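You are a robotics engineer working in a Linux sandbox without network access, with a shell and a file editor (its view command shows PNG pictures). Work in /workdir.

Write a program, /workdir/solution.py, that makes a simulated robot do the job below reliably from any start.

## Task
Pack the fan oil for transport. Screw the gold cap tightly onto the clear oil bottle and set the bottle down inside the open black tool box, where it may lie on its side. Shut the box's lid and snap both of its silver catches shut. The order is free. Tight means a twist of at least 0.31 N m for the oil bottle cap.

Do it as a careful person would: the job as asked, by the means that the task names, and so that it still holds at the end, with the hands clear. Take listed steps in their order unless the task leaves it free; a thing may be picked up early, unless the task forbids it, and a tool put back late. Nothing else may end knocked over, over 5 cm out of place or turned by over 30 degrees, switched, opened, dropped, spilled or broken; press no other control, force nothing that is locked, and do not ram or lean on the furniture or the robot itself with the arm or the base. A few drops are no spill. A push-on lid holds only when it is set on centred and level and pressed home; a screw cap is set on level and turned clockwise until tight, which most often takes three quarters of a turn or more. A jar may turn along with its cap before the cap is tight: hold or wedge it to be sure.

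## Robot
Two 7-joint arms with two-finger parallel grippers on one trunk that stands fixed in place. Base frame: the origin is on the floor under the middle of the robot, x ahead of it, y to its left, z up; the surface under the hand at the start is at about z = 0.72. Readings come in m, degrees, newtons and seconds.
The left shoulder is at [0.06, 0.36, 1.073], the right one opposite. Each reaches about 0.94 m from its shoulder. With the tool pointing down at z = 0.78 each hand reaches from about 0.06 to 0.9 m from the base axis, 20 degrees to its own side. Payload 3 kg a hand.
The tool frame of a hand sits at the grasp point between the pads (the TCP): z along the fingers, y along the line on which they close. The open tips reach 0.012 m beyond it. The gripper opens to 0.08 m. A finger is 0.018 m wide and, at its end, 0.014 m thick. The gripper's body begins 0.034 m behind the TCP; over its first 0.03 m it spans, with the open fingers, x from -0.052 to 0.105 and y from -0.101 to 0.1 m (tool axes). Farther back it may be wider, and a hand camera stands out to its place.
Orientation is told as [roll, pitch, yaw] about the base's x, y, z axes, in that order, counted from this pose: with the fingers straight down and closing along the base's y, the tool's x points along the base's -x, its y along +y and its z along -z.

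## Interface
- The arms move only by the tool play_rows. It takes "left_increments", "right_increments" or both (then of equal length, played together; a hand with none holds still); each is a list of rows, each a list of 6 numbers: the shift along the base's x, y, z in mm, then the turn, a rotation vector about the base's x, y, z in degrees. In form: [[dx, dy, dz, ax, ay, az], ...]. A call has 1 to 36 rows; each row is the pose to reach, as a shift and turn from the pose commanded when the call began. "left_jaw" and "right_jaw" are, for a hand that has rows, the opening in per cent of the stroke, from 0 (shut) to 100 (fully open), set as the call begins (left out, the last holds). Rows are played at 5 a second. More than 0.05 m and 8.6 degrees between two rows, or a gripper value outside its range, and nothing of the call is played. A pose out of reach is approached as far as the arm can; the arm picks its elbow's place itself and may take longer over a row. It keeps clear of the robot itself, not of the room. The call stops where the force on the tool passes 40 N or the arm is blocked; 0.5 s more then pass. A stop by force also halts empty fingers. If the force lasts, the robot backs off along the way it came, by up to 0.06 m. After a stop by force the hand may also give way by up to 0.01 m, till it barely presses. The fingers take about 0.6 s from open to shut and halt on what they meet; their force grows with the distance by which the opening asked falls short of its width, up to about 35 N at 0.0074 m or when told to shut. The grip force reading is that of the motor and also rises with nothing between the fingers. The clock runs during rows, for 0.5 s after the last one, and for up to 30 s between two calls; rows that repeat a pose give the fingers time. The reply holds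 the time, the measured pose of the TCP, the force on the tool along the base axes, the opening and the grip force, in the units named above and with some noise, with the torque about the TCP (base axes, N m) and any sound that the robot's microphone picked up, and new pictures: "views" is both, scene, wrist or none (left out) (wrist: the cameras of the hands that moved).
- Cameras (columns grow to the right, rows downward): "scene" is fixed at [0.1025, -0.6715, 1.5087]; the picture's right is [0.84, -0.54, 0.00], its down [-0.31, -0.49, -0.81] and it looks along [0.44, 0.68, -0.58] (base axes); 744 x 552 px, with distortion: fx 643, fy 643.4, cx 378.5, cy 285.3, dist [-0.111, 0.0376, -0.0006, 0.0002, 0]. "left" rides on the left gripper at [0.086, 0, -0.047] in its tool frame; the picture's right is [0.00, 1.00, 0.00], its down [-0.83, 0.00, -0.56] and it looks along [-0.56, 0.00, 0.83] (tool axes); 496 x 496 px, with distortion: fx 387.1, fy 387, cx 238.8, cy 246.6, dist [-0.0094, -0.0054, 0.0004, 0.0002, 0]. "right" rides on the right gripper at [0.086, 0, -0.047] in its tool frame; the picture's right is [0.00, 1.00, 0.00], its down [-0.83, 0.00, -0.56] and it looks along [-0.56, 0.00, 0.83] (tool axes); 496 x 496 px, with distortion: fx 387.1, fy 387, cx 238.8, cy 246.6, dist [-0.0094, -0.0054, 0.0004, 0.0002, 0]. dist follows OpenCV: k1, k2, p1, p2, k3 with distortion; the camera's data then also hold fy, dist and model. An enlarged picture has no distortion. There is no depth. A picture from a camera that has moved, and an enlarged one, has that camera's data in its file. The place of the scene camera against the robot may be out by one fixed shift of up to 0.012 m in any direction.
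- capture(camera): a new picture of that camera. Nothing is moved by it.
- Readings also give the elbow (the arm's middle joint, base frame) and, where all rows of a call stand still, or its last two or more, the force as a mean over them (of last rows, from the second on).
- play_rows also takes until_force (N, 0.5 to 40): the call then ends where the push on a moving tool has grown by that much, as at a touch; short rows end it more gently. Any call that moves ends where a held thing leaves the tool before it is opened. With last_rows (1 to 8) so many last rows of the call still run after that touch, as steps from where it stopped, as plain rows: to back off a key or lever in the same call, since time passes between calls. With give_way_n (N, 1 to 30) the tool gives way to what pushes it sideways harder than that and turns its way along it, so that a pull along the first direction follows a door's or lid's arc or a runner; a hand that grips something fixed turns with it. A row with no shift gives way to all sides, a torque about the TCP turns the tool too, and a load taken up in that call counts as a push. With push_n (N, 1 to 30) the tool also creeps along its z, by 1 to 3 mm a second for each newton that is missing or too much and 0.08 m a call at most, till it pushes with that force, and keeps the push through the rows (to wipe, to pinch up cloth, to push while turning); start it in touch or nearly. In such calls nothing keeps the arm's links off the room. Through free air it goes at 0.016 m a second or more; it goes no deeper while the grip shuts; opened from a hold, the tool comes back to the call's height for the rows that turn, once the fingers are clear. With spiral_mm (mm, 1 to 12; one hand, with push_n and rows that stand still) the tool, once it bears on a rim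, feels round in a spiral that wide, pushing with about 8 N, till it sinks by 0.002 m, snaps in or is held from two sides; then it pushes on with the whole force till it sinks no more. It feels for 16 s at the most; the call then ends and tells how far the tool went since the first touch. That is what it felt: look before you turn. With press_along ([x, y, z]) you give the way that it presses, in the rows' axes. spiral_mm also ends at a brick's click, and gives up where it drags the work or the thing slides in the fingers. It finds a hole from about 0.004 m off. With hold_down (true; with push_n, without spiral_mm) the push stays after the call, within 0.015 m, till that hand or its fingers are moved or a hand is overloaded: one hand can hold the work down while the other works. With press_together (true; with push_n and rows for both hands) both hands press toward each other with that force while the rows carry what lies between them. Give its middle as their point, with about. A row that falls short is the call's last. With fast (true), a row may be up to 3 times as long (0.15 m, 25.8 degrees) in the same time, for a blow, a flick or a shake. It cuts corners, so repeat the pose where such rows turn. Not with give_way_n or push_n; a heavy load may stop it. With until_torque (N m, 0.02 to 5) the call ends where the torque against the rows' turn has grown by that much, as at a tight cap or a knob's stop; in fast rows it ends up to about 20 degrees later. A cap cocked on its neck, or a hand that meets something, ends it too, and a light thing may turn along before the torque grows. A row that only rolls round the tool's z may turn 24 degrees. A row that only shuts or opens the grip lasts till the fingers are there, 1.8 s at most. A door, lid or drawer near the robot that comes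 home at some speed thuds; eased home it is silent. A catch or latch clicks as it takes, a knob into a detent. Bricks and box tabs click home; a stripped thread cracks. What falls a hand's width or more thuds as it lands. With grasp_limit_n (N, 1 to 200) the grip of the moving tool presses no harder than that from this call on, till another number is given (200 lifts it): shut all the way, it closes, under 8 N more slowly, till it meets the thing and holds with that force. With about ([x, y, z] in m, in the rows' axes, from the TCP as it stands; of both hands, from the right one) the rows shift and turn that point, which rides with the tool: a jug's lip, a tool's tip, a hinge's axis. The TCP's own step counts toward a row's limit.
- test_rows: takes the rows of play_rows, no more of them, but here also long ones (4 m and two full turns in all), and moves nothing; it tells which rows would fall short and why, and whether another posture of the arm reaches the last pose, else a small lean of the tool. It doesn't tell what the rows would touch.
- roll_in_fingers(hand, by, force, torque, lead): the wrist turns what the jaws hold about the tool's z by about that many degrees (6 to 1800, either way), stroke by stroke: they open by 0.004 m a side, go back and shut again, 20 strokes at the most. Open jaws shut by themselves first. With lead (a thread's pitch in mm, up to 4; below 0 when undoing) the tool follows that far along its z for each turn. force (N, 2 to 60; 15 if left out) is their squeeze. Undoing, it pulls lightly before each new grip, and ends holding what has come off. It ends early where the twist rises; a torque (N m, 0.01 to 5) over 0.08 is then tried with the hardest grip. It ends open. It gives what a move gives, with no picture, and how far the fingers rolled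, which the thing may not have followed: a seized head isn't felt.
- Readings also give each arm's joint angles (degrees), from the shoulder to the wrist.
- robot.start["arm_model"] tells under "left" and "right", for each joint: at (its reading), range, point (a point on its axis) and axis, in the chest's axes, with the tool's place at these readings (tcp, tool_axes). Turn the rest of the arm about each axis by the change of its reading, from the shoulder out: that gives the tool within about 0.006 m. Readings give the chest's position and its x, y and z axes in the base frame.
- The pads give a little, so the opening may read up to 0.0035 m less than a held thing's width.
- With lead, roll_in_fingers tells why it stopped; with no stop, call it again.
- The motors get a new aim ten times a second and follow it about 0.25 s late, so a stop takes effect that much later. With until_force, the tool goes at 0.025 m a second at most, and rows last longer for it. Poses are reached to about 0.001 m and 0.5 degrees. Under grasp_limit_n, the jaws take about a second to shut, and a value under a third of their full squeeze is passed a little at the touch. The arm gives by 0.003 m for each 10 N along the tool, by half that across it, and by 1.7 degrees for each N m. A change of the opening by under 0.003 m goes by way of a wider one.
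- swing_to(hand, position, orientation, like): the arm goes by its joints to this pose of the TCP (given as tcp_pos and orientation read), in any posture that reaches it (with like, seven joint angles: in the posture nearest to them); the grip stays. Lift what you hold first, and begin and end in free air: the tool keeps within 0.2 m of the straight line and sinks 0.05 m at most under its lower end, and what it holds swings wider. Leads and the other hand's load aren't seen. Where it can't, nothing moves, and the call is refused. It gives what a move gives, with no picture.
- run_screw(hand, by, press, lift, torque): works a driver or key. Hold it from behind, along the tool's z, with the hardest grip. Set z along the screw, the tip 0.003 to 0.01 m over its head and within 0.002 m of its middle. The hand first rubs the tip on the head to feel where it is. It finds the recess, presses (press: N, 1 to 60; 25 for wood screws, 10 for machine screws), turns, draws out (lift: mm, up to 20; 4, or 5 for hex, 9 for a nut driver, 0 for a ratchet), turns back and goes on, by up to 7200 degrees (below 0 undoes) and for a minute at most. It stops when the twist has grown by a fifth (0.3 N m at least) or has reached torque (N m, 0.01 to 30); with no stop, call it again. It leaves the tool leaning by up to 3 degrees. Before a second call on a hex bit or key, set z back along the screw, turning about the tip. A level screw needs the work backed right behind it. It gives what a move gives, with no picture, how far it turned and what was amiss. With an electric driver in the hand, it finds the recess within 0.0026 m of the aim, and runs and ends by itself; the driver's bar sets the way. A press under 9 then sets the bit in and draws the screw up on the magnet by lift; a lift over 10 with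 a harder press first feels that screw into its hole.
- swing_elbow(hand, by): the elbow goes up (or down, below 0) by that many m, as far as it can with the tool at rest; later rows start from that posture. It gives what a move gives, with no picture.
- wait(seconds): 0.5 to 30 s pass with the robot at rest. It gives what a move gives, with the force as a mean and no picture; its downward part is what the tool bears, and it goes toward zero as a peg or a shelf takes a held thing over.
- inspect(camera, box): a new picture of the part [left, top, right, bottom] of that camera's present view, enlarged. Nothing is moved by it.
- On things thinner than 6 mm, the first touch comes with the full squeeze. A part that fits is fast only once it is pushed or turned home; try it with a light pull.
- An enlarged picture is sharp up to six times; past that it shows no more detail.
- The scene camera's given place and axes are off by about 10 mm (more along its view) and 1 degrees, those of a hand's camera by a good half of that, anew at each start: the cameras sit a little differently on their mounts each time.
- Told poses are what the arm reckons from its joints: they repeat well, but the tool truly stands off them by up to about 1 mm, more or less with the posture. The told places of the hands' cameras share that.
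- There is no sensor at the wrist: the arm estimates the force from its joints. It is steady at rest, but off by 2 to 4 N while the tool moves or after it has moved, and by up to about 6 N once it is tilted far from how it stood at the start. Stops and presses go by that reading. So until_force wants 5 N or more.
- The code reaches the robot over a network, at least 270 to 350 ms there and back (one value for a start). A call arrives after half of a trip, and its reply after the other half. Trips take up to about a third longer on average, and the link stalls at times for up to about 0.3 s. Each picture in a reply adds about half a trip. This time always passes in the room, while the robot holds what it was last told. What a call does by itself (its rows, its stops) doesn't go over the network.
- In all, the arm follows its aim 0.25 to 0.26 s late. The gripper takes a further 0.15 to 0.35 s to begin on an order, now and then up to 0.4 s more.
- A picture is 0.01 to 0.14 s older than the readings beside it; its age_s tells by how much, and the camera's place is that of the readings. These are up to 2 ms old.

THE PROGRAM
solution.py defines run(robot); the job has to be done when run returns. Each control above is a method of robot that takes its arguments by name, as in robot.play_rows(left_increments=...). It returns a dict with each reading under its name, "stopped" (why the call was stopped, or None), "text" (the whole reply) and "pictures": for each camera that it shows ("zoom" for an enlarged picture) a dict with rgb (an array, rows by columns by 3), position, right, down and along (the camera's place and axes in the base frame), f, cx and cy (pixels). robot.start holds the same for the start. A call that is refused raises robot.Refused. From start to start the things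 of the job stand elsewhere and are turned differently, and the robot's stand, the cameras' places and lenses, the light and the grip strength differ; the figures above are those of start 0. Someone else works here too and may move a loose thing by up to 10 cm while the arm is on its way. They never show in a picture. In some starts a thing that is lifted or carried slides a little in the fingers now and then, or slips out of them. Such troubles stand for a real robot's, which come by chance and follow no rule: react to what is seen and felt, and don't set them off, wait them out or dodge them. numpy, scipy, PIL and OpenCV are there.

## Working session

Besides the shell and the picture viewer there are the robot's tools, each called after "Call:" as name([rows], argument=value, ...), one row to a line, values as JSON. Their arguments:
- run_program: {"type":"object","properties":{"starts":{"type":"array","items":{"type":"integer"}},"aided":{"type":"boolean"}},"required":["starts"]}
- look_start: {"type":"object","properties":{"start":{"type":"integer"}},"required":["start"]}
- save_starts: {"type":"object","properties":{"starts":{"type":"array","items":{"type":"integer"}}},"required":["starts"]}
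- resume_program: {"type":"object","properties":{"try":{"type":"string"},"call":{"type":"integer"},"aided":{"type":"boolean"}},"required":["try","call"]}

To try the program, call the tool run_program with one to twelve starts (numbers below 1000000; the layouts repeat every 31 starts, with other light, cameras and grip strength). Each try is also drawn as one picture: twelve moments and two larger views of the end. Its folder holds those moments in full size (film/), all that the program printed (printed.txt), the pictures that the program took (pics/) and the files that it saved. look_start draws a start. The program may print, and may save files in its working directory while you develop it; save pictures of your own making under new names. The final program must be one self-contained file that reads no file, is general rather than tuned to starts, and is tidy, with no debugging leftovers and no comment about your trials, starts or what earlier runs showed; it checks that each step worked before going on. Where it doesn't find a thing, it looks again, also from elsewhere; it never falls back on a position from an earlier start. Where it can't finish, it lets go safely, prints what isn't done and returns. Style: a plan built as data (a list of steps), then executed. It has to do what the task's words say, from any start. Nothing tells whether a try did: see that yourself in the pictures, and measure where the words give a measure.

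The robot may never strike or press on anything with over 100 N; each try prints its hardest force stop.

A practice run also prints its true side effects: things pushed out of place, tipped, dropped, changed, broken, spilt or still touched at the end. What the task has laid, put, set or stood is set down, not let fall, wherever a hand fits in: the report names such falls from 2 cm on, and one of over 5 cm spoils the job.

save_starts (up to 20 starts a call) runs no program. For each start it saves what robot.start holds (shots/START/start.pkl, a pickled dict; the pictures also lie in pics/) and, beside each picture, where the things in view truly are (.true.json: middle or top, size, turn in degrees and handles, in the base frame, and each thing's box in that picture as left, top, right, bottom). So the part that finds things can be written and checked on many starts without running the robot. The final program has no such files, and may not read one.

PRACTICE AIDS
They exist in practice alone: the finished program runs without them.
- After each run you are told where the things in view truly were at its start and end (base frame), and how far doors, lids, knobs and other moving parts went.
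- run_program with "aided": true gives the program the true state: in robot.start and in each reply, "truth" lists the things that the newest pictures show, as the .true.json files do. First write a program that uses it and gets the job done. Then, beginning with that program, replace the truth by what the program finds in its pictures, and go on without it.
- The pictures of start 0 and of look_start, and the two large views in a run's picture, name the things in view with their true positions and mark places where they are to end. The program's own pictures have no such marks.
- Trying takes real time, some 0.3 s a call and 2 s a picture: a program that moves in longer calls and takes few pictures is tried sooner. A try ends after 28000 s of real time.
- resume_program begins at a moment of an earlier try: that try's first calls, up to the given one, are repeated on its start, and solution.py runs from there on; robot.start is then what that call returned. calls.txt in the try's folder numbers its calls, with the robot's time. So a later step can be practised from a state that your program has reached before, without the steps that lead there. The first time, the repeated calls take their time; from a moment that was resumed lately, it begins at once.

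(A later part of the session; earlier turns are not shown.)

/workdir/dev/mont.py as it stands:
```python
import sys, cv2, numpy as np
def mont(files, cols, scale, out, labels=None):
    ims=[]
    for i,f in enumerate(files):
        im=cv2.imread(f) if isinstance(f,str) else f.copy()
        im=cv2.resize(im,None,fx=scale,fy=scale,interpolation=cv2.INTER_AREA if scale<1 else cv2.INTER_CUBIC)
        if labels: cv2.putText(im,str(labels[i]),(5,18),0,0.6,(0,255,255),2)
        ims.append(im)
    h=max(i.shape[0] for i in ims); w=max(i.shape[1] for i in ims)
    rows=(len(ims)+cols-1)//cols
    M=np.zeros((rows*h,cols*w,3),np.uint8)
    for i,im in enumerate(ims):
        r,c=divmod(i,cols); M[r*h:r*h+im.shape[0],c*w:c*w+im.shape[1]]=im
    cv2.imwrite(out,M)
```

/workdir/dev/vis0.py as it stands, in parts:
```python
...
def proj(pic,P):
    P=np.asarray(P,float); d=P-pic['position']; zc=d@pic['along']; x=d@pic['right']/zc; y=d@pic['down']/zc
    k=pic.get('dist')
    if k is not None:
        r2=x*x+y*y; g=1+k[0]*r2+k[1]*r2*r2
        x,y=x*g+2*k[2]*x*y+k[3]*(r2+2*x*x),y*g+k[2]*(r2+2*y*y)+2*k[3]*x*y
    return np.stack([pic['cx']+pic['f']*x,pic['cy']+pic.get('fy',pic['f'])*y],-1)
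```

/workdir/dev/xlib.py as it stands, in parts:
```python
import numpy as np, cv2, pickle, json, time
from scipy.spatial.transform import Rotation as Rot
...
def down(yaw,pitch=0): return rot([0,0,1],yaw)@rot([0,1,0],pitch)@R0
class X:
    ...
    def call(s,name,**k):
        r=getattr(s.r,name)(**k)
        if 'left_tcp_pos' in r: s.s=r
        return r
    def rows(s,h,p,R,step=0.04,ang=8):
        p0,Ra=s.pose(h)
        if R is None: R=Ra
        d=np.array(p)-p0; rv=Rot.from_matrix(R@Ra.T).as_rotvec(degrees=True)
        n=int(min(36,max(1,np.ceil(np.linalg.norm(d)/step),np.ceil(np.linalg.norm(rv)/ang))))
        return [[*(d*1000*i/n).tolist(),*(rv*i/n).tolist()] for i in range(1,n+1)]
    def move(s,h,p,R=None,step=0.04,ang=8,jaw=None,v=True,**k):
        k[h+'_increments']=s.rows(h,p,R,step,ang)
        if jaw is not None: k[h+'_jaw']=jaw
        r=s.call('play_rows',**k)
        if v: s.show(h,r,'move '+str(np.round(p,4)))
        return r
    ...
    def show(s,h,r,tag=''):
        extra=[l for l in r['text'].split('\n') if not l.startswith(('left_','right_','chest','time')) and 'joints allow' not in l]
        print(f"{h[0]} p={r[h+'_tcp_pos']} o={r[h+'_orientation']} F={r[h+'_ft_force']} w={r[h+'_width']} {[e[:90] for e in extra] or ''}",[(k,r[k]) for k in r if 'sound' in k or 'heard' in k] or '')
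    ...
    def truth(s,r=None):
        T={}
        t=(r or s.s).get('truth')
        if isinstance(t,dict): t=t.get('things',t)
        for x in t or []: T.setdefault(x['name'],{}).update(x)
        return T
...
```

```bash
cd /workdir; cat > dev/e4.py <<'E'
def both(x,L,Rr,**k):
    a=x.rows('left',*L); b=x.rows('right',*Rr); n=max(len(a),len(b))
    f=lambda r:[(np.array(r[-1])*i/n).tolist() for i in range(1,n+1)]+[r[-1]]
    r=x.call('play_rows',left_increments=f(a),right_increments=f(b),**k); x.show('left',r); x.show('right',r); print(r['left_joint angles'],r['right_joint angles'],r['time']); return r
def run(robot):
    x=X(robot); log=[robot.start]
    V=[(0.50,0.23,-65,0),(0.56,0.0,0,28),(0.50,-0.20,60,0),(0.37,0,0,0)]
    for px,dy,yaw,pit in V:
        log.append(both(x,([px,0.19+dy,1.22],down(yaw,pit)),([px,-0.26+dy,1.27],down(yaw,pit)),views='wrist'))
    T={}
    for r in log: T.update(x.truth(r))
    b=np.array(T['oil bottle']['centre']); b[2]=0
    r=x.move('left',b+[-0.02,0.12,1.1],down(-50,0),views='wrist'); log.append(r); T.update(x.truth(r))
    r=x.move('left',b+[-0.01,0.03,0.92],down(-70,0),views='wrist'); log.append(r); T.update(x.truth(r))
    if 'oil bottle cap' not in T:
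        r=x.move('left',[0.5,0.22,0.95],down(0,0),views='wrist'); log.append(r); T.update(x.truth(r))
    if 'oil bottle cap' in T:
        c=np.array(T['oil bottle cap']['centre']); c[2]=0
        r=x.move('left',c+[0,0,0.89],down(0,0),views='wrist'); log.append(r); T.update(x.truth(r))
    pickle.dump(log,open('log.pkl','wb'))
E
cat dev/xlib.py dev/e4.py | sed 's/^import numpy as np, cv2, pickle, json, time/&\n_o=open("out.txt","w")\nimport builtins\ndef print(*a): builtins.print(*a,file=_o,flush=True)/' > solution.py
```

```text
(no output)
```

Call:
run_program(starts=[2,5,12,19,22,24,25,27], aided=true)

```text
start 2: the program ran to its end; ended at 21 s after 7 calls; force stops 0; side effects: none; picture: runs/009_start2/film.png
truly, at the start (base frame, m): oil bottle middle [0.585, 0.072, 0.786], turned 58.0 degrees; tool box top [0.483, -0.215, 0.724], turned 97.0 degrees; tool box lid middle [0.31, -0.237, 0.938], turned to 105.0 degrees (shut 0.0, open 105.0); right tool box catch middle [0.596, -0.088, 0.828], turned to 60.1 degrees (shut 0.0, open 100.0); left tool box catch middle [0.624, -0.31, 0.828], turned to 60.1 degrees (shut 0.0, open 100.0)
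truly, at the end (base frame, m): oil bottle middle [0.585, 0.072, 0.786], turned 58.0 degrees; tool box top [0.483, -0.215, 0.724], turned 97.0 degrees; tool box lid middle [0.31, -0.237, 0.938], turned to 105.0 degrees (shut 0.0, open 105.0); right tool box catch middle [0.596, -0.088, 0.828], turned to 60.1 degrees (shut 0.0, open 100.0); left tool box catch middle [0.624, -0.31, 0.828], turned to 60.1 degrees (shut 0.0, open 100.0); oil bottle cap middle [0.52, 0.27, 0.732], turned -90.0 degrees; grease brush middle [0.684, 0.35, 0.724], turned -90.0 degrees; spinner nut middle [0.75, 0.22, 0.733], turned -90.0 degrees; guard nut middle [0.77, 0.31, 0.728], turned -90.0 degrees; steel parts dish middle [0.73, 0.12, 0.733], turned -90.0 degrees; small oil cup middle [0.72, 0.45, 0.734], turned -90.0 degrees; rim ring clip middle [0.844, 0.484, 0.727], turned to 80.0 degrees (shut 0.0, open 80.0); pliers middle [0.51, -0.132, 0.732], turned -83.0 degrees; tape measure middle [0.418, -0.143, 0.757], turned -83.0 degrees; spanner middle [0.468, -0.136, 0.728], turned -83.0 degrees
truly, parts that move: tool box lid turns from 0 (shut) to 105 (open) degrees: 105 at the start, 105 to 105 on the way, 105 at the end; right tool box catch turns from 0 (shut) to 100 (open) degrees: 60.1 at the start, 60.1 to 60.1 on the way, 60.1 at the end; left tool box catch turns from 0 (shut) to 100 (open) degrees: 60.1 at the start, 60.1 to 60.1 on the way, 60.1 at the end; rim ring clip turns from 0 (shut) to 80 (open) degrees: 80 at the start, 80 to 80 on the way, 80 at the end

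start 5: the program ran to its end; ended at 20 s after 7 calls; force stops 0; side effects: none; picture: runs/009_start5/film.png
truly, at the start (base frame, m): oil bottle middle [0.511, 0.268, 0.786], turned 66.0 degrees; tool box top [0.642, -0.246, 0.724], turned -94.0 degrees; tool box lid middle [0.816, -0.257, 0.938], turned to 105.0 degrees (shut 0.0, open 105.0); right tool box catch middle [0.507, -0.35, 0.828], turned to 60.1 degrees (shut 0.0, open 100.0); left tool box catch middle [0.521, -0.126, 0.828], turned to 60.1 degrees (shut 0.0, open 100.0)
truly, at the end (base frame, m): oil bottle middle [0.511, 0.268, 0.786], turned 66.0 degrees; tool box top [0.642, -0.246, 0.724], turned -94.0 degrees; tool box lid middle [0.816, -0.257, 0.938], turned to 105.0 degrees (shut 0.0, open 105.0); right tool box catch middle [0.507, -0.35, 0.828], turned to 60.1 degrees (shut 0.0, open 100.0); left tool box catch middle [0.521, -0.126, 0.828], turned to 60.1 degrees (shut 0.0, open 100.0); oil bottle cap middle [0.57, 0.27, 0.732], turned -90.0 degrees; grease brush middle [0.734, 0.35, 0.724], turned -90.0 degrees; left table drawer middle [0.612, 0.257, 0.611], slid to 0.0 (shut 0.0, open 0.3); spinner nut middle [0.8, 0.22, 0.733], turned -90.0 degrees; guard nut middle [0.82, 0.31, 0.728], turned -90.0 degrees; steel parts dish middle [0.78, 0.12, 0.733], turned -90.0 degrees; small oil cup middle [0.77, 0.45, 0.734], turned -90.0 degrees; rim ring clip middle [0.894, 0.484, 0.727], turned to 80.0 degrees (shut 0.0, open 80.0); masking tape middle [0.649, -0.136, 0.736], turned 86.0 degrees
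truly, parts that move: tool box lid turns from 0 (shut) to 105 (open) degrees: 105 at the start, 105 to 105 on the way, 105 at the end; right tool box catch turns from 0 (shut) to 100 (open) degrees: 60.1 at the start, 60.1 to 60.1 on the way, 60.1 at the end; left tool box catch turns from 0 (shut) to 100 (open) degrees: 60.1 at the start, 60.1 to 60.1 on the way, 60.1 at the end; left table drawer slides from 0 (shut) to 300 (open) mm: 0 at the start, 0 to 0 on the way, 0 at the end; rim ring clip turns from 0 (shut) to 80 (open) degrees: 80 at the start, 80 to 80 on the way, 80 at the end

start 12: the program ran to its end; ended at 20 s after 7 calls; force stops 0; side effects: none; picture: runs/009_start12/film.png
truly, at the start (base frame, m): oil bottle middle [0.455, 0.194, 0.786], turned 174.0 degrees; tool box top [0.566, -0.095, 0.724], turned 175.0 degrees; tool box lid middle [0.55, -0.269, 0.938], turned to 105.0 degrees (shut 0.0, open 105.0); right tool box catch middle [0.467, 0.043, 0.828], turned to 60.1 degrees (shut 0.0, open 100.0); left tool box catch middle [0.69, 0.022, 0.828], turned to 60.1 degrees (shut 0.0, open 100.0)
truly, at the end (base frame, m): oil bottle middle [0.455, 0.194, 0.786], turned 174.0 degrees; tool box top [0.566, -0.095, 0.724], turned 175.0 degrees; tool box lid middle [0.55, -0.269, 0.938], turned to 105.0 degrees (shut 0.0, open 105.0); right tool box catch middle [0.467, 0.043, 0.828], turned to 60.1 degrees (shut 0.0, open 100.0); left tool box catch middle [0.69, 0.022, 0.828], turned to 60.1 degrees (shut 0.0, open 100.0); oil bottle cap middle [0.52, 0.32, 0.732], turned -90.0 degrees; grease brush middle [0.684, 0.4, 0.724], turned -90.0 degrees; spinner nut middle [0.75, 0.27, 0.733], turned -90.0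 degrees; guard nut middle [0.77, 0.36, 0.728], turned -90.0 degrees; steel parts dish middle [0.73, 0.17, 0.733], turned -90.0 degrees; small oil cup middle [0.72, 0.5, 0.734], turned -90.0 degrees; pliers middle [0.491, -0.05, 0.732], turned -5.0 degrees; rim ring clip middle [0.844, 0.534, 0.727], turned to 80.0 degrees (shut 0.0, open 80.0); tool box middle [0.566, -0.094, 0.781], turned 175.0 degrees; spanner middle [0.486, -0.092, 0.728], turned -5.0 degrees
truly, parts that move: tool box lid turns from 0 (shut) to 105 (open) degrees: 105 at the start, 105 to 105 on the way, 105 at the end; right tool box catch turns from 0 (shut) to 100 (open) degrees: 60.1 at the start, 60.1 to 60.1 on the way, 60.1 at the end; left tool box catch turns from 0 (shut) to 100 (open) degrees: 60.1 at the start, 60.1 to 60.1 on the way, 60.1 at the end; rim ring clip turns from 0 (shut) to 80 (open) degrees: 80 at the start, 80 to 80 on the way, 80 at the end

start 19: the program ran to its end; ended at 22 s after 7 calls; force stops 0; side effects: none; picture: runs/009_start19/film.png
truly, at the start (base frame, m): oil bottle middle [0.571, 0.314, 0.786], turned -171.0 degrees; tool box top [0.504, -0.184, 0.724], turned 106.0 degrees; tool box lid middle [0.336, -0.233, 0.938], turned to 105.0 degrees (shut 0.0, open 105.0); right tool box catch middle [0.596, -0.041, 0.828], turned to 60.1 degrees (shut 0.0, open 100.0); left tool box catch middle [0.658, -0.256, 0.828], turned to 60.1 degrees (shut 0.0, open 100.0)
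truly, at the end (base frame, m): oil bottle middle [0.571, 0.314, 0.786], turned -171.0 degrees; tool box top [0.504, -0.184, 0.724], turned 106.0 degrees; tool box lid middle [0.336, -0.233, 0.938], turned to 105.0 degrees (shut 0.0, open 105.0); right tool box catch middle [0.596, -0.041, 0.828], turned to 60.1 degrees (shut 0.0, open 100.0); left tool box catch middle [0.658, -0.256, 0.828], turned to 60.1 degrees (shut 0.0, open 100.0); oil bottle cap middle [0.52, 0.32, 0.732], turned -90.0 degrees; grease brush middle [0.684, 0.4, 0.724], turned -90.0 degrees; spinner nut middle [0.75, 0.27, 0.733], turned -90.0 degrees; guard nut middle [0.77, 0.36, 0.728], turned -90.0 degrees; steel parts dish middle [0.73, 0.17, 0.733], turned -90.0 degrees; small oil cup middle [0.72, 0.5, 0.734], turned -90.0 degrees; rim ring clip middle [0.844, 0.534, 0.727], turned to 80.0 degrees (shut 0.0, open 80.0); pliers middle [0.518, -0.098, 0.732], turned -74.0 degrees
truly, parts that move: tool box lid turns from 0 (shut) to 105 (open) degrees: 105 at the start, 105 to 105 on the way, 105 at the end; right tool box catch turns from 0 (shut) to 100 (open) degrees: 60.1 at the start, 60.1 to 60.1 on the way, 60.1 at the end; left tool box catch turns from 0 (shut) to 100 (open) degrees: 60.1 at the start, 60.1 to 60.1 on the way, 60.1 at the end; rim ring clip turns from 0 (shut) to 80 (open) degrees: 80 at the start, 80 to 80 on the way, 80 at the end

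start 22: the program ran to its end; ended at 21 s after 7 calls; force stops 0; side effects: none; picture: runs/009_start22/film.png
truly, at the start (base frame, m): oil bottle middle [0.608, 0.041, 0.786], turned -41.0 degrees; tool box top [0.729, -0.237, 0.724], turned -106.0 degrees; tool box lid middle [0.897, -0.284, 0.938], turned to 105.0 degrees (shut 0.0, open 105.0); right tool box catch middle [0.576, -0.311, 0.828], turned to 60.1 degrees (shut 0.0, open 100.0); left tool box catch middle [0.635, -0.095, 0.828], turned to 60.1 degrees (shut 0.0, open 100.0)
truly, at the end (base frame, m): oil bottle middle [0.608, 0.041, 0.786], turned -41.0 degrees; tool box top [0.729, -0.237, 0.724], turned -106.0 degrees; tool box lid middle [0.897, -0.284, 0.938], turned to 105.0 degrees (shut 0.0, open 105.0); right tool box catch middle [0.576, -0.311, 0.828], turned to 60.1 degrees (shut 0.0, open 100.0); left tool box catch middle [0.635, -0.095, 0.828], turned to 60.1 degrees (shut 0.0, open 100.0); oil bottle cap middle [0.72, 0.32, 0.732], turned -90.0 degrees; grease brush middle [0.884, 0.4, 0.724], turned -90.0 degrees; left table drawer middle [0.762, 0.307, 0.611], slid to 0.0 (shut 0.0, open 0.3); spinner nut middle [0.95, 0.27, 0.733], turned -90.0 degrees; guard nut middle [0.97, 0.36, 0.728], turned -90.0 degrees; steel parts dish middle [0.93, 0.17, 0.733], turned -90.0 degrees; small oil cup middle [0.92, 0.5, 0.734], turned -90.0 degrees; rim ring clip middle [1.044, 0.534, 0.727], turned to 80.0 degrees (shut 0.0, open 80.0)
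truly, parts that move: tool box lid turns from 0 (shut) to 105 (open) degrees: 105 at the start, 105 to 105 on the way, 105 at the end; right tool box catch turns from 0 (shut) to 100 (open) degrees: 60.1 at the start, 60.1 to 60.1 on the way, 60.1 at the end; left tool box catch turns from 0 (shut) to 100 (open) degrees: 60.1 at the start, 60.1 to 60.1 on the way, 60.1 at the end; right table drawer slides from 0 (shut) to 300 (open) mm: 0 at the start, 0 to 0 on the way, 0 at the end; left table drawer slides from 0 (shut) to 300 (open) mm: 0 at the start, 0 to 0 on the way, 0 at the end; rim ring clip turns from 0 (shut) to 80 (open) degrees: 80 at the start, 80 to 80 on the way, 80 at the end

start 24: the program ran to its end; ended at 21 s after 7 calls; force stops 0; side effects: none; picture: runs/009_start24/film.png
truly, at the start (base frame, m): oil bottle middle [0.615, 0.101, 0.786], turned 82.0 degrees; tool box top [0.621, -0.263, 0.724], turned -77.0 degrees; tool box lid middle [0.791, -0.223, 0.938], turned to 105.0 degrees (shut 0.0, open 105.0); right tool box catch middle [0.522, -0.401, 0.828], turned to 60.1 degrees (shut 0.0, open 100.0); left tool box catch middle [0.471, -0.183, 0.828], turned to 60.1 degrees (shut 0.0, open 100.0)
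truly, at the end (base frame, m): oil bottle middle [0.615, 0.101, 0.786], turned 82.0 degrees; tool box top [0.621, -0.263, 0.724], turned -77.0 degrees; tool box lid middle [0.791, -0.223, 0.938], turned to 105.0 degrees (shut 0.0, open 105.0); right tool box catch middle [0.522, -0.401, 0.828], turned to 60.1 degrees (shut 0.0, open 100.0); left tool box catch middle [0.471, -0.183, 0.828], turned to 60.1 degrees (shut 0.0, open 100.0); oil bottle cap middle [0.57, 0.22, 0.732], turned -90.0 degrees; grease brush middle [0.734, 0.3, 0.724], turned -90.0 degrees; left table drawer middle [0.612, 0.207, 0.611], slid to 0.0 (shut 0.0, open 0.3); spinner nut middle [0.8, 0.17, 0.733], turned -90.0 degrees; guard nut middle [0.82, 0.26, 0.728], turned -90.0 degrees; steel parts dish middle [0.78, 0.07, 0.733], turned -90.0 degrees; small oil cup middle [0.77, 0.4, 0.734], turned -90.0 degrees; masking tape middle [0.596, -0.156, 0.736], turned 103.0 degrees; rim ring clip middle [0.894, 0.434, 0.727], turned to 80.0 degrees (shut 0.0, open 80.0)
truly, parts that move: tool box lid turns from 0 (shut) to 105 (open) degrees: 105 at the start, 105 to 105 on the way, 105 at the end; right tool box catch turns from 0 (shut) to 100 (open) degrees: 60.1 at the start, 60.1 to 60.1 on the way, 60.1 at the end; left tool box catch turns from 0 (shut) to 100 (open) degrees: 60.1 at the start, 60.1 to 60.1 on the way, 60.1 at the end; left table drawer slides from 0 (shut) to 300 (open) mm: 0 at the start, 0 to 0 on the way, 0 at the end; rim ring clip turns from 0 (shut) to 80 (open) degrees: 80 at the start, 80 to 80 on the way, 80 at the end

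start 25: the program ran to its end; ended at 21 s after 7 calls; force stops 0; side effects: none; picture: runs/009_start25/film.png
truly, at the start (base frame, m): oil bottle middle [0.532, 0.008, 0.786], turned -80.0 degrees; tool box top [0.697, -0.18, 0.724], turned -83.0 degrees; tool box lid middle [0.87, -0.16, 0.938], turned to 105.0 degrees (shut 0.0, open 105.0); right tool box catch middle [0.583, -0.306, 0.828], turned to 60.1 degrees (shut 0.0, open 100.0); left tool box catch middle [0.557, -0.083, 0.828], turned to 60.1 degrees (shut 0.0, open 100.0)
truly, at the end (base frame, m): oil bottle middle [0.532, 0.008, 0.786], turned -80.0 degrees; tool box top [0.697, -0.18, 0.724], turned -83.0 degrees; tool box lid middle [0.87, -0.16, 0.938], turned to 105.0 degrees (shut 0.0, open 105.0); right tool box catch middle [0.583, -0.306, 0.828], turned to 60.1 degrees (shut 0.0, open 100.0); left tool box catch middle [0.557, -0.083, 0.828], turned to 60.1 degrees (shut 0.0, open 100.0); oil bottle cap middle [0.62, 0.27, 0.732], turned -90.0 degrees; grease brush middle [0.784, 0.35, 0.724], turned -90.0 degrees; left table drawer middle [0.662, 0.257, 0.611], slid to 0.0 (shut 0.0, open 0.3); spinner nut middle [0.85, 0.22, 0.733], turned -90.0 degrees; guard nut middle [0.87, 0.31, 0.728], turned -90.0 degrees; steel parts dish middle [0.83, 0.12, 0.733], turned -90.0 degrees; small oil cup middle [0.82, 0.45, 0.734], turned -90.0 degrees; masking tape middle [0.684, -0.071, 0.736], turned 97.0 degrees
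truly, parts that move: tool box lid turns from 0 (shut) to 105 (open) degrees: 105 at the start, 105 to 105 on the way, 105 at the end; right tool box catch turns from 0 (shut) to 100 (open) degrees: 60.1 at the start, 60.1 to 60.1 on the way, 60.1 at the end; left tool box catch turns from 0 (shut) to 100 (open) degrees: 60.1 at the start, 60.1 to 60.1 on the way, 60.1 at the end; left table drawer slides from 0 (shut) to 300 (open) mm: 0 at the start, 0 to 0 on the way, 0 at the end; right table drawer slides from 0 (shut) to 300 (open) mm: 0 at the start, 0 to 0 on the way, 0 at the end

start 27: the program ran to its end; ended at 23 s after 7 calls; force stops 0; side effects: none; picture: runs/009_start27/film.png
truly, at the start (base frame, m): oil bottle middle [0.505, -0.017, 0.786], turned 31.0 degrees; tool box top [0.615, -0.36, 0.724], turned -5.0 degrees; tool box lid middle [0.63, -0.186, 0.938], turned to 105.0 degrees (shut 0.0, open 105.0); right tool box catch middle [0.716, -0.497, 0.828], turned to 60.2 degrees (shut 0.0, open 100.0); left tool box catch middle [0.493, -0.478, 0.828], turned to 60.2 degrees (shut 0.0, open 100.0)
truly, at the end (base frame, m): oil bottle middle [0.505, -0.017, 0.786], turned 31.0 degrees; tool box top [0.615, -0.36, 0.724], turned -5.0 degrees; tool box lid middle [0.63, -0.186, 0.938], turned to 105.0 degrees (shut 0.0, open 105.0); right tool box catch middle [0.716, -0.497, 0.828], turned to 60.2 degrees (shut 0.0, open 100.0); left tool box catch middle [0.493, -0.478, 0.828], turned to 60.2 degrees (shut 0.0, open 100.0); oil bottle cap middle [0.57, 0.22, 0.732], turned -90.0 degrees; grease brush middle [0.734, 0.3, 0.724], turned -90.0 degrees; left table drawer middle [0.612, 0.207, 0.611], slid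 to 0.0 (shut 0.0, open 0.3); spinner nut middle [0.8, 0.17, 0.733], turned -90.0 degrees; guard nut middle [0.82, 0.26, 0.728], turned -90.0 degrees; steel parts dish middle [0.78, 0.07, 0.733], turned -90.0 degrees; small oil cup middle [0.77, 0.4, 0.734], turned -90.0 degrees
truly, parts that move: tool box lid turns from 0 (shut) to 105 (open) degrees: 105 at the start, 105 to 105 on the way, 105 at the end; right tool box catch turns from 0 (shut) to 100 (open) degrees: 60.2 at the start, 60.2 to 60.2 on the way, 60.2 at the end; left tool box catch turns from 0 (shut) to 100 (open) degrees: 60.2 at the start, 60.2 to 60.2 on the way, 60.2 at the end; left table drawer slides from 0 (shut) to 300 (open) mm: 0 at the start, 0 to 0 on the way, 0 at the end; right table drawer slides from 0 (shut) to 300 (open) mm: 0 at the start, 0 to 0 on the way, 0 at the end
```

```bash
cd /workdir; cat $(ls -d runs/* | tail -1)/out.txt
```

```text
l p=[0.4995, 0.4202, 1.2203] o=[0.0, -0.1, -65.1] F=[0.5, 0.1, 0.2] w=0.08  
r p=[0.4998, -0.0299, 1.2701] o=[0.0, -0.4, -65.0] F=[-0.8, 0.6, 1.1] w=0.08  
[7.5, -21.5, -12.6, 118.7, -4.5, 82.4, -68.8] [18.4, -0.7, 18.5, 89.9, -0.2, 90.8, 101.9] 2.9
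l p=[0.5607, 0.1895, 1.2194] o=[0.1, 28.1, 0.1] F=[-0.4, 0.7, 0.0] w=0.08  
r p=[0.56, -0.2605, 1.2697] o=[0.2, 28.2, 0.3] F=[0.5, 1.1, -0.3] w=0.08  
[13.4, 14.7, 2.5, 75.1, 7.6, 117.1, 17.9] [3.6, 14.6, 6.7, 67.6, 4.1, 125.6, 11.9] 6.2
l p=[0.4993, -0.0097, 1.2207] o=[0.0, 0.1, 60.2] F=[-0.5, 1.7, 0.1] w=0.08  
r p=[0.4998, -0.4595, 1.27] o=[-0.1, 0.2, 59.7] F=[0.7, 0.6, 1.3] w=0.08  
[28.7, 2.4, 11.6, 93.6, -0.4, 84.0, 100.6] [-4.2, -18.6, -6.8, 109.1, -2.4, 89.4, -70.3] 9.3
l p=[0.3702, 0.1902, 1.2192] o=[0.0, -0.2, -0.2] F=[-0.8, 0.6, 0.3] w=0.08  
r p=[0.3706, -0.2598, 1.2702] o=[0.0, 0.2, 0.1] F=[0.3, 1.3, 0.5] w=0.08  
[32.3, -37.1, -2.5, 131.8, -1.6, 85.1, 30.2] [-8.7, -42.2, 16.5, 125.4, 11.0, 95.7, 4.6] 12.3
l p=[0.4913, 0.3878, 1.1002] o=[-0.4, 0.1, -50.1] F=[0.0, 1.1, 1.3] w=0.08  
l p=[0.5004, 0.2985, 0.9203] o=[0.3, -0.1, -69.8] F=[-0.3, 1.4, 1.3] w=0.08  
l p=[0.571, 0.2694, 0.8901] o=[0.0, 0.3, 0.0] F=[0.6, 0.1, 0.6] w=0.08  
```

```bash
cd /workdir/dev; python3 -c "
from mont import *
import pickle
ims=[]
for s in (22,2):
    log=pickle.load(open(f'../runs/009_start{s}/log.pkl','rb'))
    for h in ('left','right'):
        for r in log[1:]:
            if h in r['pictures']: ims.append(r['pictures'][h]['rgb'][:,:,::-1])
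    ims.append(log[0]['pictures']['right']['rgb'][:,:,::-1])
mont(ims,6,0.62,'m1.png')
"
```

```text
(no output)
```

View /workdir/dev/m1.png

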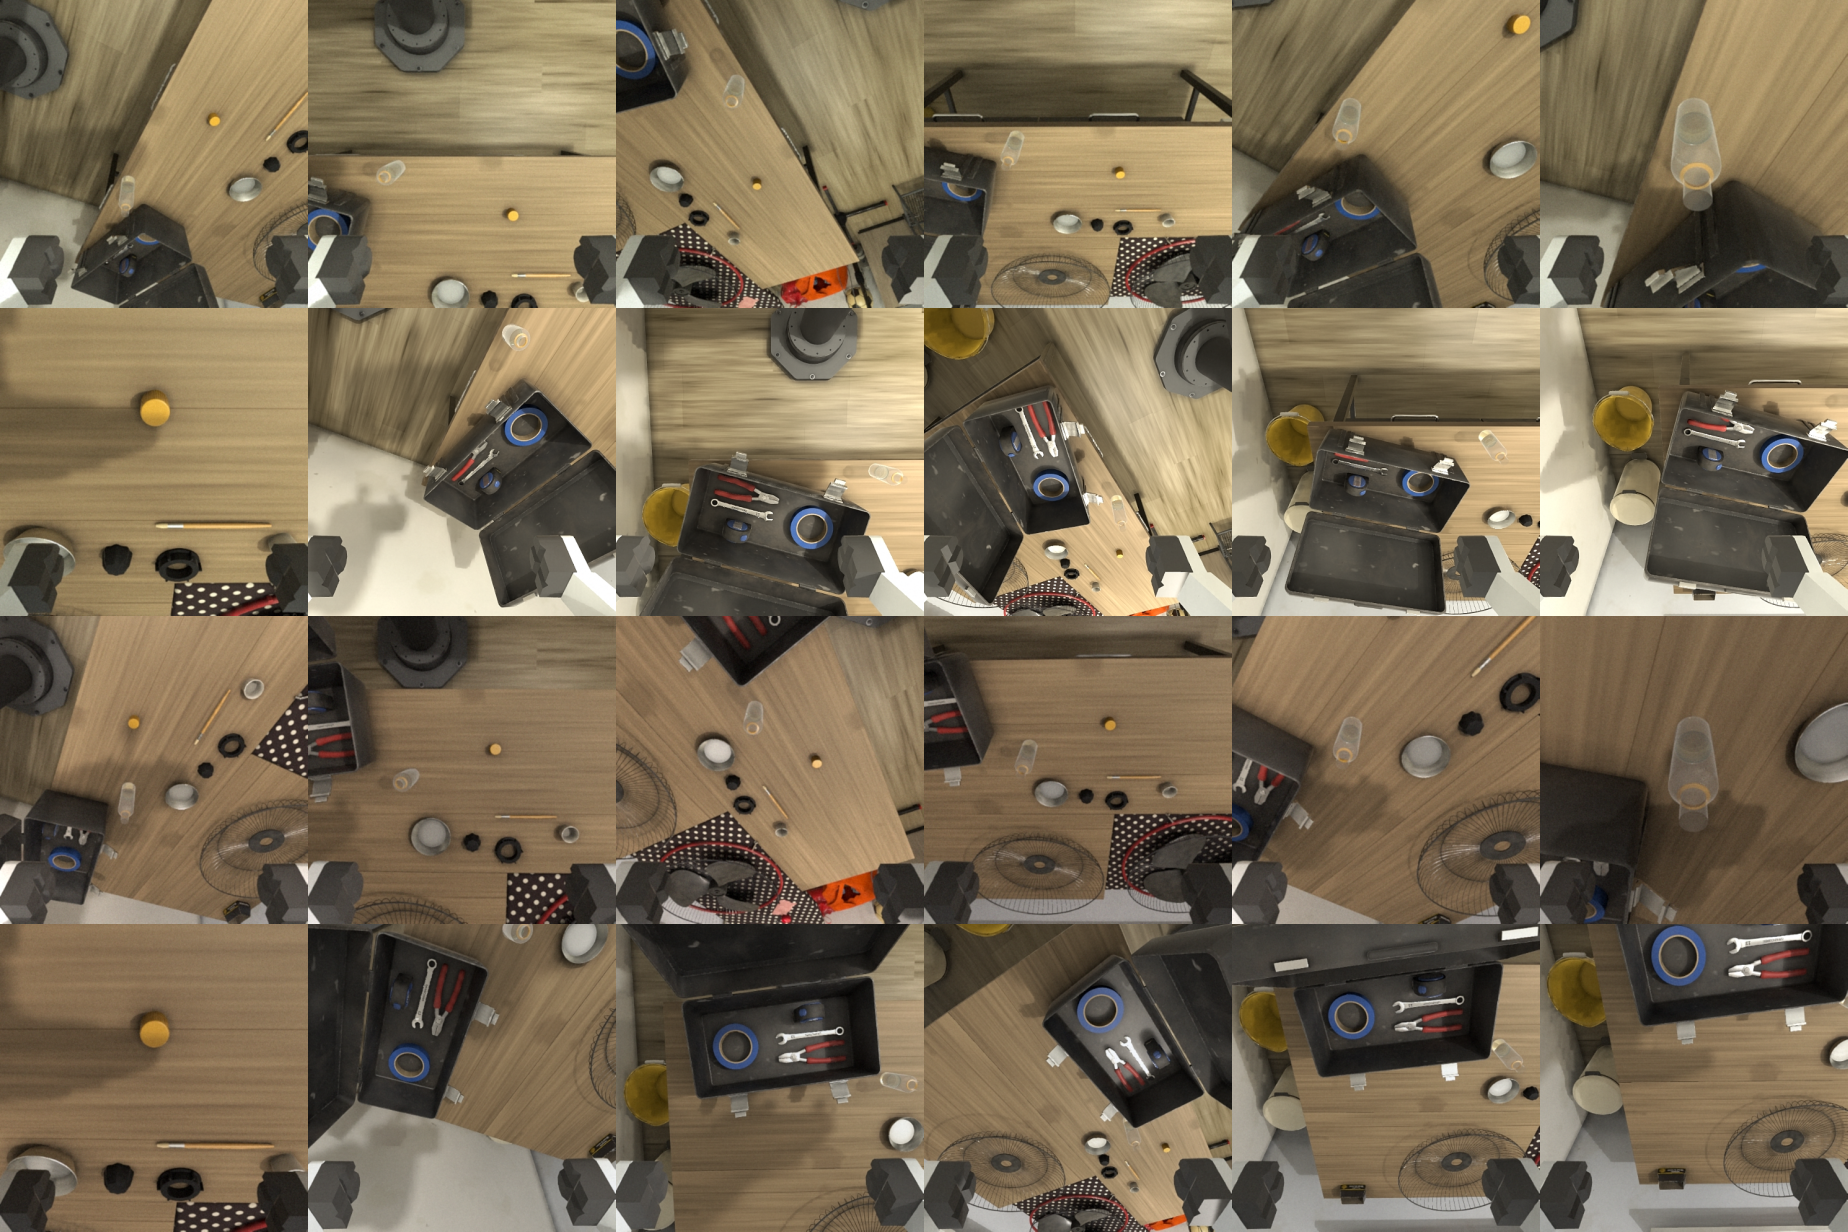

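```bash
cd /workdir/dev; cat > cal0.py <<'E'
import numpy as np, cv2, pickle, itertools, time, sys
from scipy.optimize import least_squares
from scipy.spatial.transform import Rotation as Rot
def rays(pic,uv):
    K=np.array([[pic['f'],0,pic['cx']],[0,pic['fy'],pic['cy']],[0,0,1]])
    n=cv2.undistortPoints(np.asarray(uv,float).reshape(-1,1,2),K,pic['dist']).reshape(-1,2)
    d=np.c_[n,np.ones(len(n))]; return d/np.linalg.norm(d,axis=1)[:,None]
def pose(pic,m):
    R=np.array([pic['right'],pic['down'],pic['along']]).T
    return pic['position']+R@m[:3],R@Rot.from_rotvec(m[3:]).as_matrix()
def calib(pics,v=False):
    sift=cv2.SIFT_create(2500,contrastThreshold=0.012,edgeThreshold=12,enable_precise_upscale=True)
    F=[]
    for p in pics:
        g=cv2.cvtColor(p['rgb'],cv2.COLOR_RGB2GRAY); g=(255*(g/255.)**0.7).astype(np.uint8)
        mask=np.full(g.shape,255,np.uint8); mask[345:,:150]=0; mask[345:,345:]=0
        k,d=sift.detectAndCompute(g,mask); d=np.sqrt(d/d.sum(1,keepdims=True))
        F.append((rays(p,[x.pt for x in k]),d))
    def epi(m,i,j,a,b,outer=False):
        p,R=pose(pics[i],m); q,S=pose(pics[j],m); t=(q-p)/np.linalg.norm(q-p)
        A=a@R.T; Bq=b@S.T; n=np.cross(t,A); k=np.cross(t,Bq)
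        if outer: return n@Bq.T/np.sqrt((n*n).sum(1)[:,None]+(k*k).sum(1)[None])*387
        return (n*Bq).sum(1)/np.sqrt((n*n).sum(1)+(k*k).sum(1))*387
    m=np.zeros(6)
    for gate in (12,2.0):
        M=[]
        for i,j in itertools.combinations(range(len(pics)),2):
            if np.linalg.norm(pics[i]['position']-pics[j]['position'])<0.04: continue
            D=np.sqrt(np.maximum(2-2*F[i][1]@F[j][1].T,0))
            E=abs(epi(m,i,j,F[i][0],F[j][0],True)); D[E>max(gate,8)]=2
            b=D.argmin(1); s=np.partition(D,1,axis=1); a=np.arange(len(b))
            ok=(s[:,0]<0.75*s[:,1])&(D.argmin(0)[b]==a)&(s[:,0]<0.42)&(E[a,b]<gate)
            M.append((i,j,F[i][0][ok],F[j][0][b[ok]]))
        f=lambda m:np.concatenate([epi(m,*x) for x in M]+[m[:3]/0.005*0.3,m[3:]/0.01*0.3])
        for sc in ((3,1,0.4) if gate>5 else (0.3,)):
            r=least_squares(f,m,loss='cauchy',f_scale=sc,x_scale=0.01); m=r.x
    res=f(m); cov=np.linalg.inv(r.jac.T@r.jac)*0.25**2
    if v: print([len(x[2]) for x in M],(abs(res)<0.6).sum(),'med %.2f'%np.median(abs(res)),(m[:3]*1000).round(1),np.degrees(m[3:]).round(2),'sd',(np.sqrt(np.diag(cov))*1000).round(2))
    return m
if __name__=='__main__':
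    from mont import mont
    ims=[]; out={}
    for s in (2,5,12,19,22,24,25,27):
        log=pickle.load(open(f'../runs/009_start{s}/log.pkl','rb'))
        for h in ('left','right'):
            t=time.time(); pics=[r['pictures'][h] for r in log[:5]]; m=calib(pics,True); out[s,h]=m
            if h=='left':
                from vis0 import proj
                T={t['name']:t for r in log for t in r['truth']}
                for r,name,zz,rad in ((log[7],'oil bottle cap',0.744,0.0125),(log[6],'oil bottle',0.831,0.0125)):
                    pic=dict(r['pictures'][h]); p,R=pose(pic,m); pic.update(position=p,right=R[:,0],down=R[:,1],along=R[:,2])
                    c=np.array(T[name]['centre']); c[2]=zz; a=np.linspace(0,6.283,40)
                    uv=proj(pic,c+rad*np.c_[np.cos(a),np.sin(a),0*a]); o=(uv.mean(0)-45).astype(int)
                    im=cv2.resize(pic['rgb'][o[1]:o[1]+90,o[0]:o[0]+90,::-1],None,fx=3,fy=3,interpolation=cv2.INTER_CUBIC)
                    for q in (uv-o)*3+1: cv2.circle(im,tuple(q.round().astype(int)),1,(0,255,0),-1)
                    ims.append(im)
    print(time.time()-t); mont(ims,6,0.8,'m1.png'); pickle.dump(out,open('mounts.pkl','wb'))
E
python3 cal0.py
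```

```text
[27, 83, 81, 89, 66, 20, 26, 65, 49, 42] 375 med 0.29 [ 0.6 -2.9  5.7] [-0.36 -1.02 -0.01] sd [0.37 0.39 0.23 0.53 0.5  0.47]
[29, 62, 59, 112, 34, 27, 24, 34, 38, 37] 309 med 0.35 [-1.8  0.9  4.7] [-0.18  0.51  0.39] sd [0.41 0.56 0.47 0.94 0.59 0.64]
[33, 72, 65, 92, 53, 25, 22, 96, 40, 44] 383 med 0.31 [ 0.5 -6.9  6.7] [-0.27 -0.08 -0.29] sd [0.3  0.33 0.24 0.46 0.41 0.45]
[30, 50, 42, 49, 62, 26, 35, 48, 21, 38] 324 med 0.24 [-3.2  3.9  2.8] [ 0.52 -0.36 -0.12] sd [0.31 0.26 0.25 0.3  0.47 0.52]
[56, 39, 33, 107, 39, 16, 20, 65, 54, 38] 322 med 0.32 [-1.2 -2.  -2.1] [-0.4  -0.08 -0.58] sd [0.35 0.53 0.32 0.73 0.46 0.44]
[58, 24, 9, 62, 28, 8, 22, 12, 41, 10] 196 med 0.28 [ 4.9 -1.6  7.1] [-0.17  0.05 -0.21] sd [0.26 0.55 0.6  0.66 0.46 0.55]
[42, 69, 124, 46, 16, 33, 47, 44, 40] 331 med 0.30 [-5.7 -4.8 -3.5] [ 0.41  0.11 -0.56] sd [0.36 0.48 0.4  0.61 0.47 0.45]
[24, 66, 62, 148, 42, 21, 30, 34, 56, 42] 353 med 0.39 [  2.7   0.6 -10. ] [ 0.14 -0.86  0.48] sd [0.4  0.49 1.04 0.86 0.61 0.68]
[43, 61, 63, 97, 91, 39, 34, 92, 47, 45] 411 med 0.37 [-6.2  0.4  7. ] [-0.29  0.14  0.02] sd [0.32 0.43 0.28 0.44 0.41 0.48]
[33, 48, 67, 106, 67, 42, 43, 98, 67, 54] 476 med 0.23 [ 8.1  0.7 -2.8] [-0.5  -0.17  0.12] sd [0.27 0.45 0.4  0.42 0.38 0.45]
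[32, 53, 128, 101, 64, 41, 16, 83, 36, 57] 477 med 0.23 [-2.1  0.8 -2.9] [-0.54 -0.8  -0.86] sd [0.29 0.48 0.38 0.5  0.45 0.52]
[18, 25, 42, 100, 47, 17, 22, 45, 27, 37] 269 med 0.34 [-2.5  1.2 11.7] [-0.59 -0.06 -0.1 ] sd [0.48 0.51 0.78 0.59 0.73 0.67]
[31, 78, 51, 93, 61, 29, 29, 73, 25, 35] 357 med 0.31 [4.2 6.6 8.6] [ 0.76  0.55 -0.12] sd [0.33 0.49 0.45 0.49 0.37 0.26]
[17, 68, 69, 59, 55, 23, 28, 85, 53, 47] 375 med 0.27 [ 1.7 -0.5  4.6] [ 0.01  0.42 -0.12] sd [0.29 0.39 0.27 0.43 0.4  0.47]
[44, 43, 127, 113, 68, 40, 45, 94, 32, 56] 506 med 0.24 [  0.9  -2.9 -18.3] [-0.05  0.29  0.52] sd [0.12 0.41 0.36 0.44 0.21 0.36]
[0, 18, 62, 39, 20, 7, 3, 63, 53, 39] 205 med 0.37 [-8.1  0.3 -4.6] [ 0.32  0.04 -0.72] sd [0.49 0.5  0.46 0.52 0.64 0.68]
1.3249175548553467
```

View /workdir/dev/m1.png

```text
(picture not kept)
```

```bash
cd /workdir; ls dev runs; cd dev; cat > ortho0.py <<'E'
import pickle, numpy as np, cv2
from cal0 import pose; from vis0 import proj; from mont import mont
M=pickle.load(open('mounts.pkl','rb'))
def fixed(pic,m):
    pic=dict(pic); p,R=pose(pic,m); pic.update(position=p,right=R[:,0],down=R[:,1],along=R[:,2]); return pic
if __name__=='__main__':
  ims=[]
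  for s,k,zz in ((22,2,0.0),(22,1,0.0),(2,4,0.72)):
    log=pickle.load(open(f'../runs/009_start{s}/log.pkl','rb'))
    pic=fixed(log[k]['pictures']['right'],M[s,'right'])
    X,Y=np.meshgrid(np.arange(0,1.5,0.003),np.arange(-1.3,0.4,0.003),indexing='ij')
    uv=proj(pic,np.stack([X,Y,0*X+zz],-1)).astype(np.float32)
    im=cv2.remap(pic['rgb'][:,:,::-1].copy(),uv[...,0],uv[...,1],1)
    for y in np.arange(-1.3,0.4,0.1):
        c=int(round((y+1.3)/0.003)); cv2.line(im,(c,0),(c,500),(0,160,0),1); cv2.putText(im,'%.1f'%y,(c,490),0,0.35,(0,255,255),1)
    ims.append(im)
  mont(ims,3,1,'m1.png')
E
python3 ortho0.py
```

```text
dev:
cal0.py
e1.py
e2.py
e3.py
e4.py
kin0.py
m1.png
mont.py
mounts.pkl
tab.py
vis0.py
xlib.py

runs:
003_start0
004_start0
005_start21
006_start21
007_start21
008_start21
009_start12
009_start19
009_start2
009_start22
009_start24
009_start25
009_start27
009_start5
```

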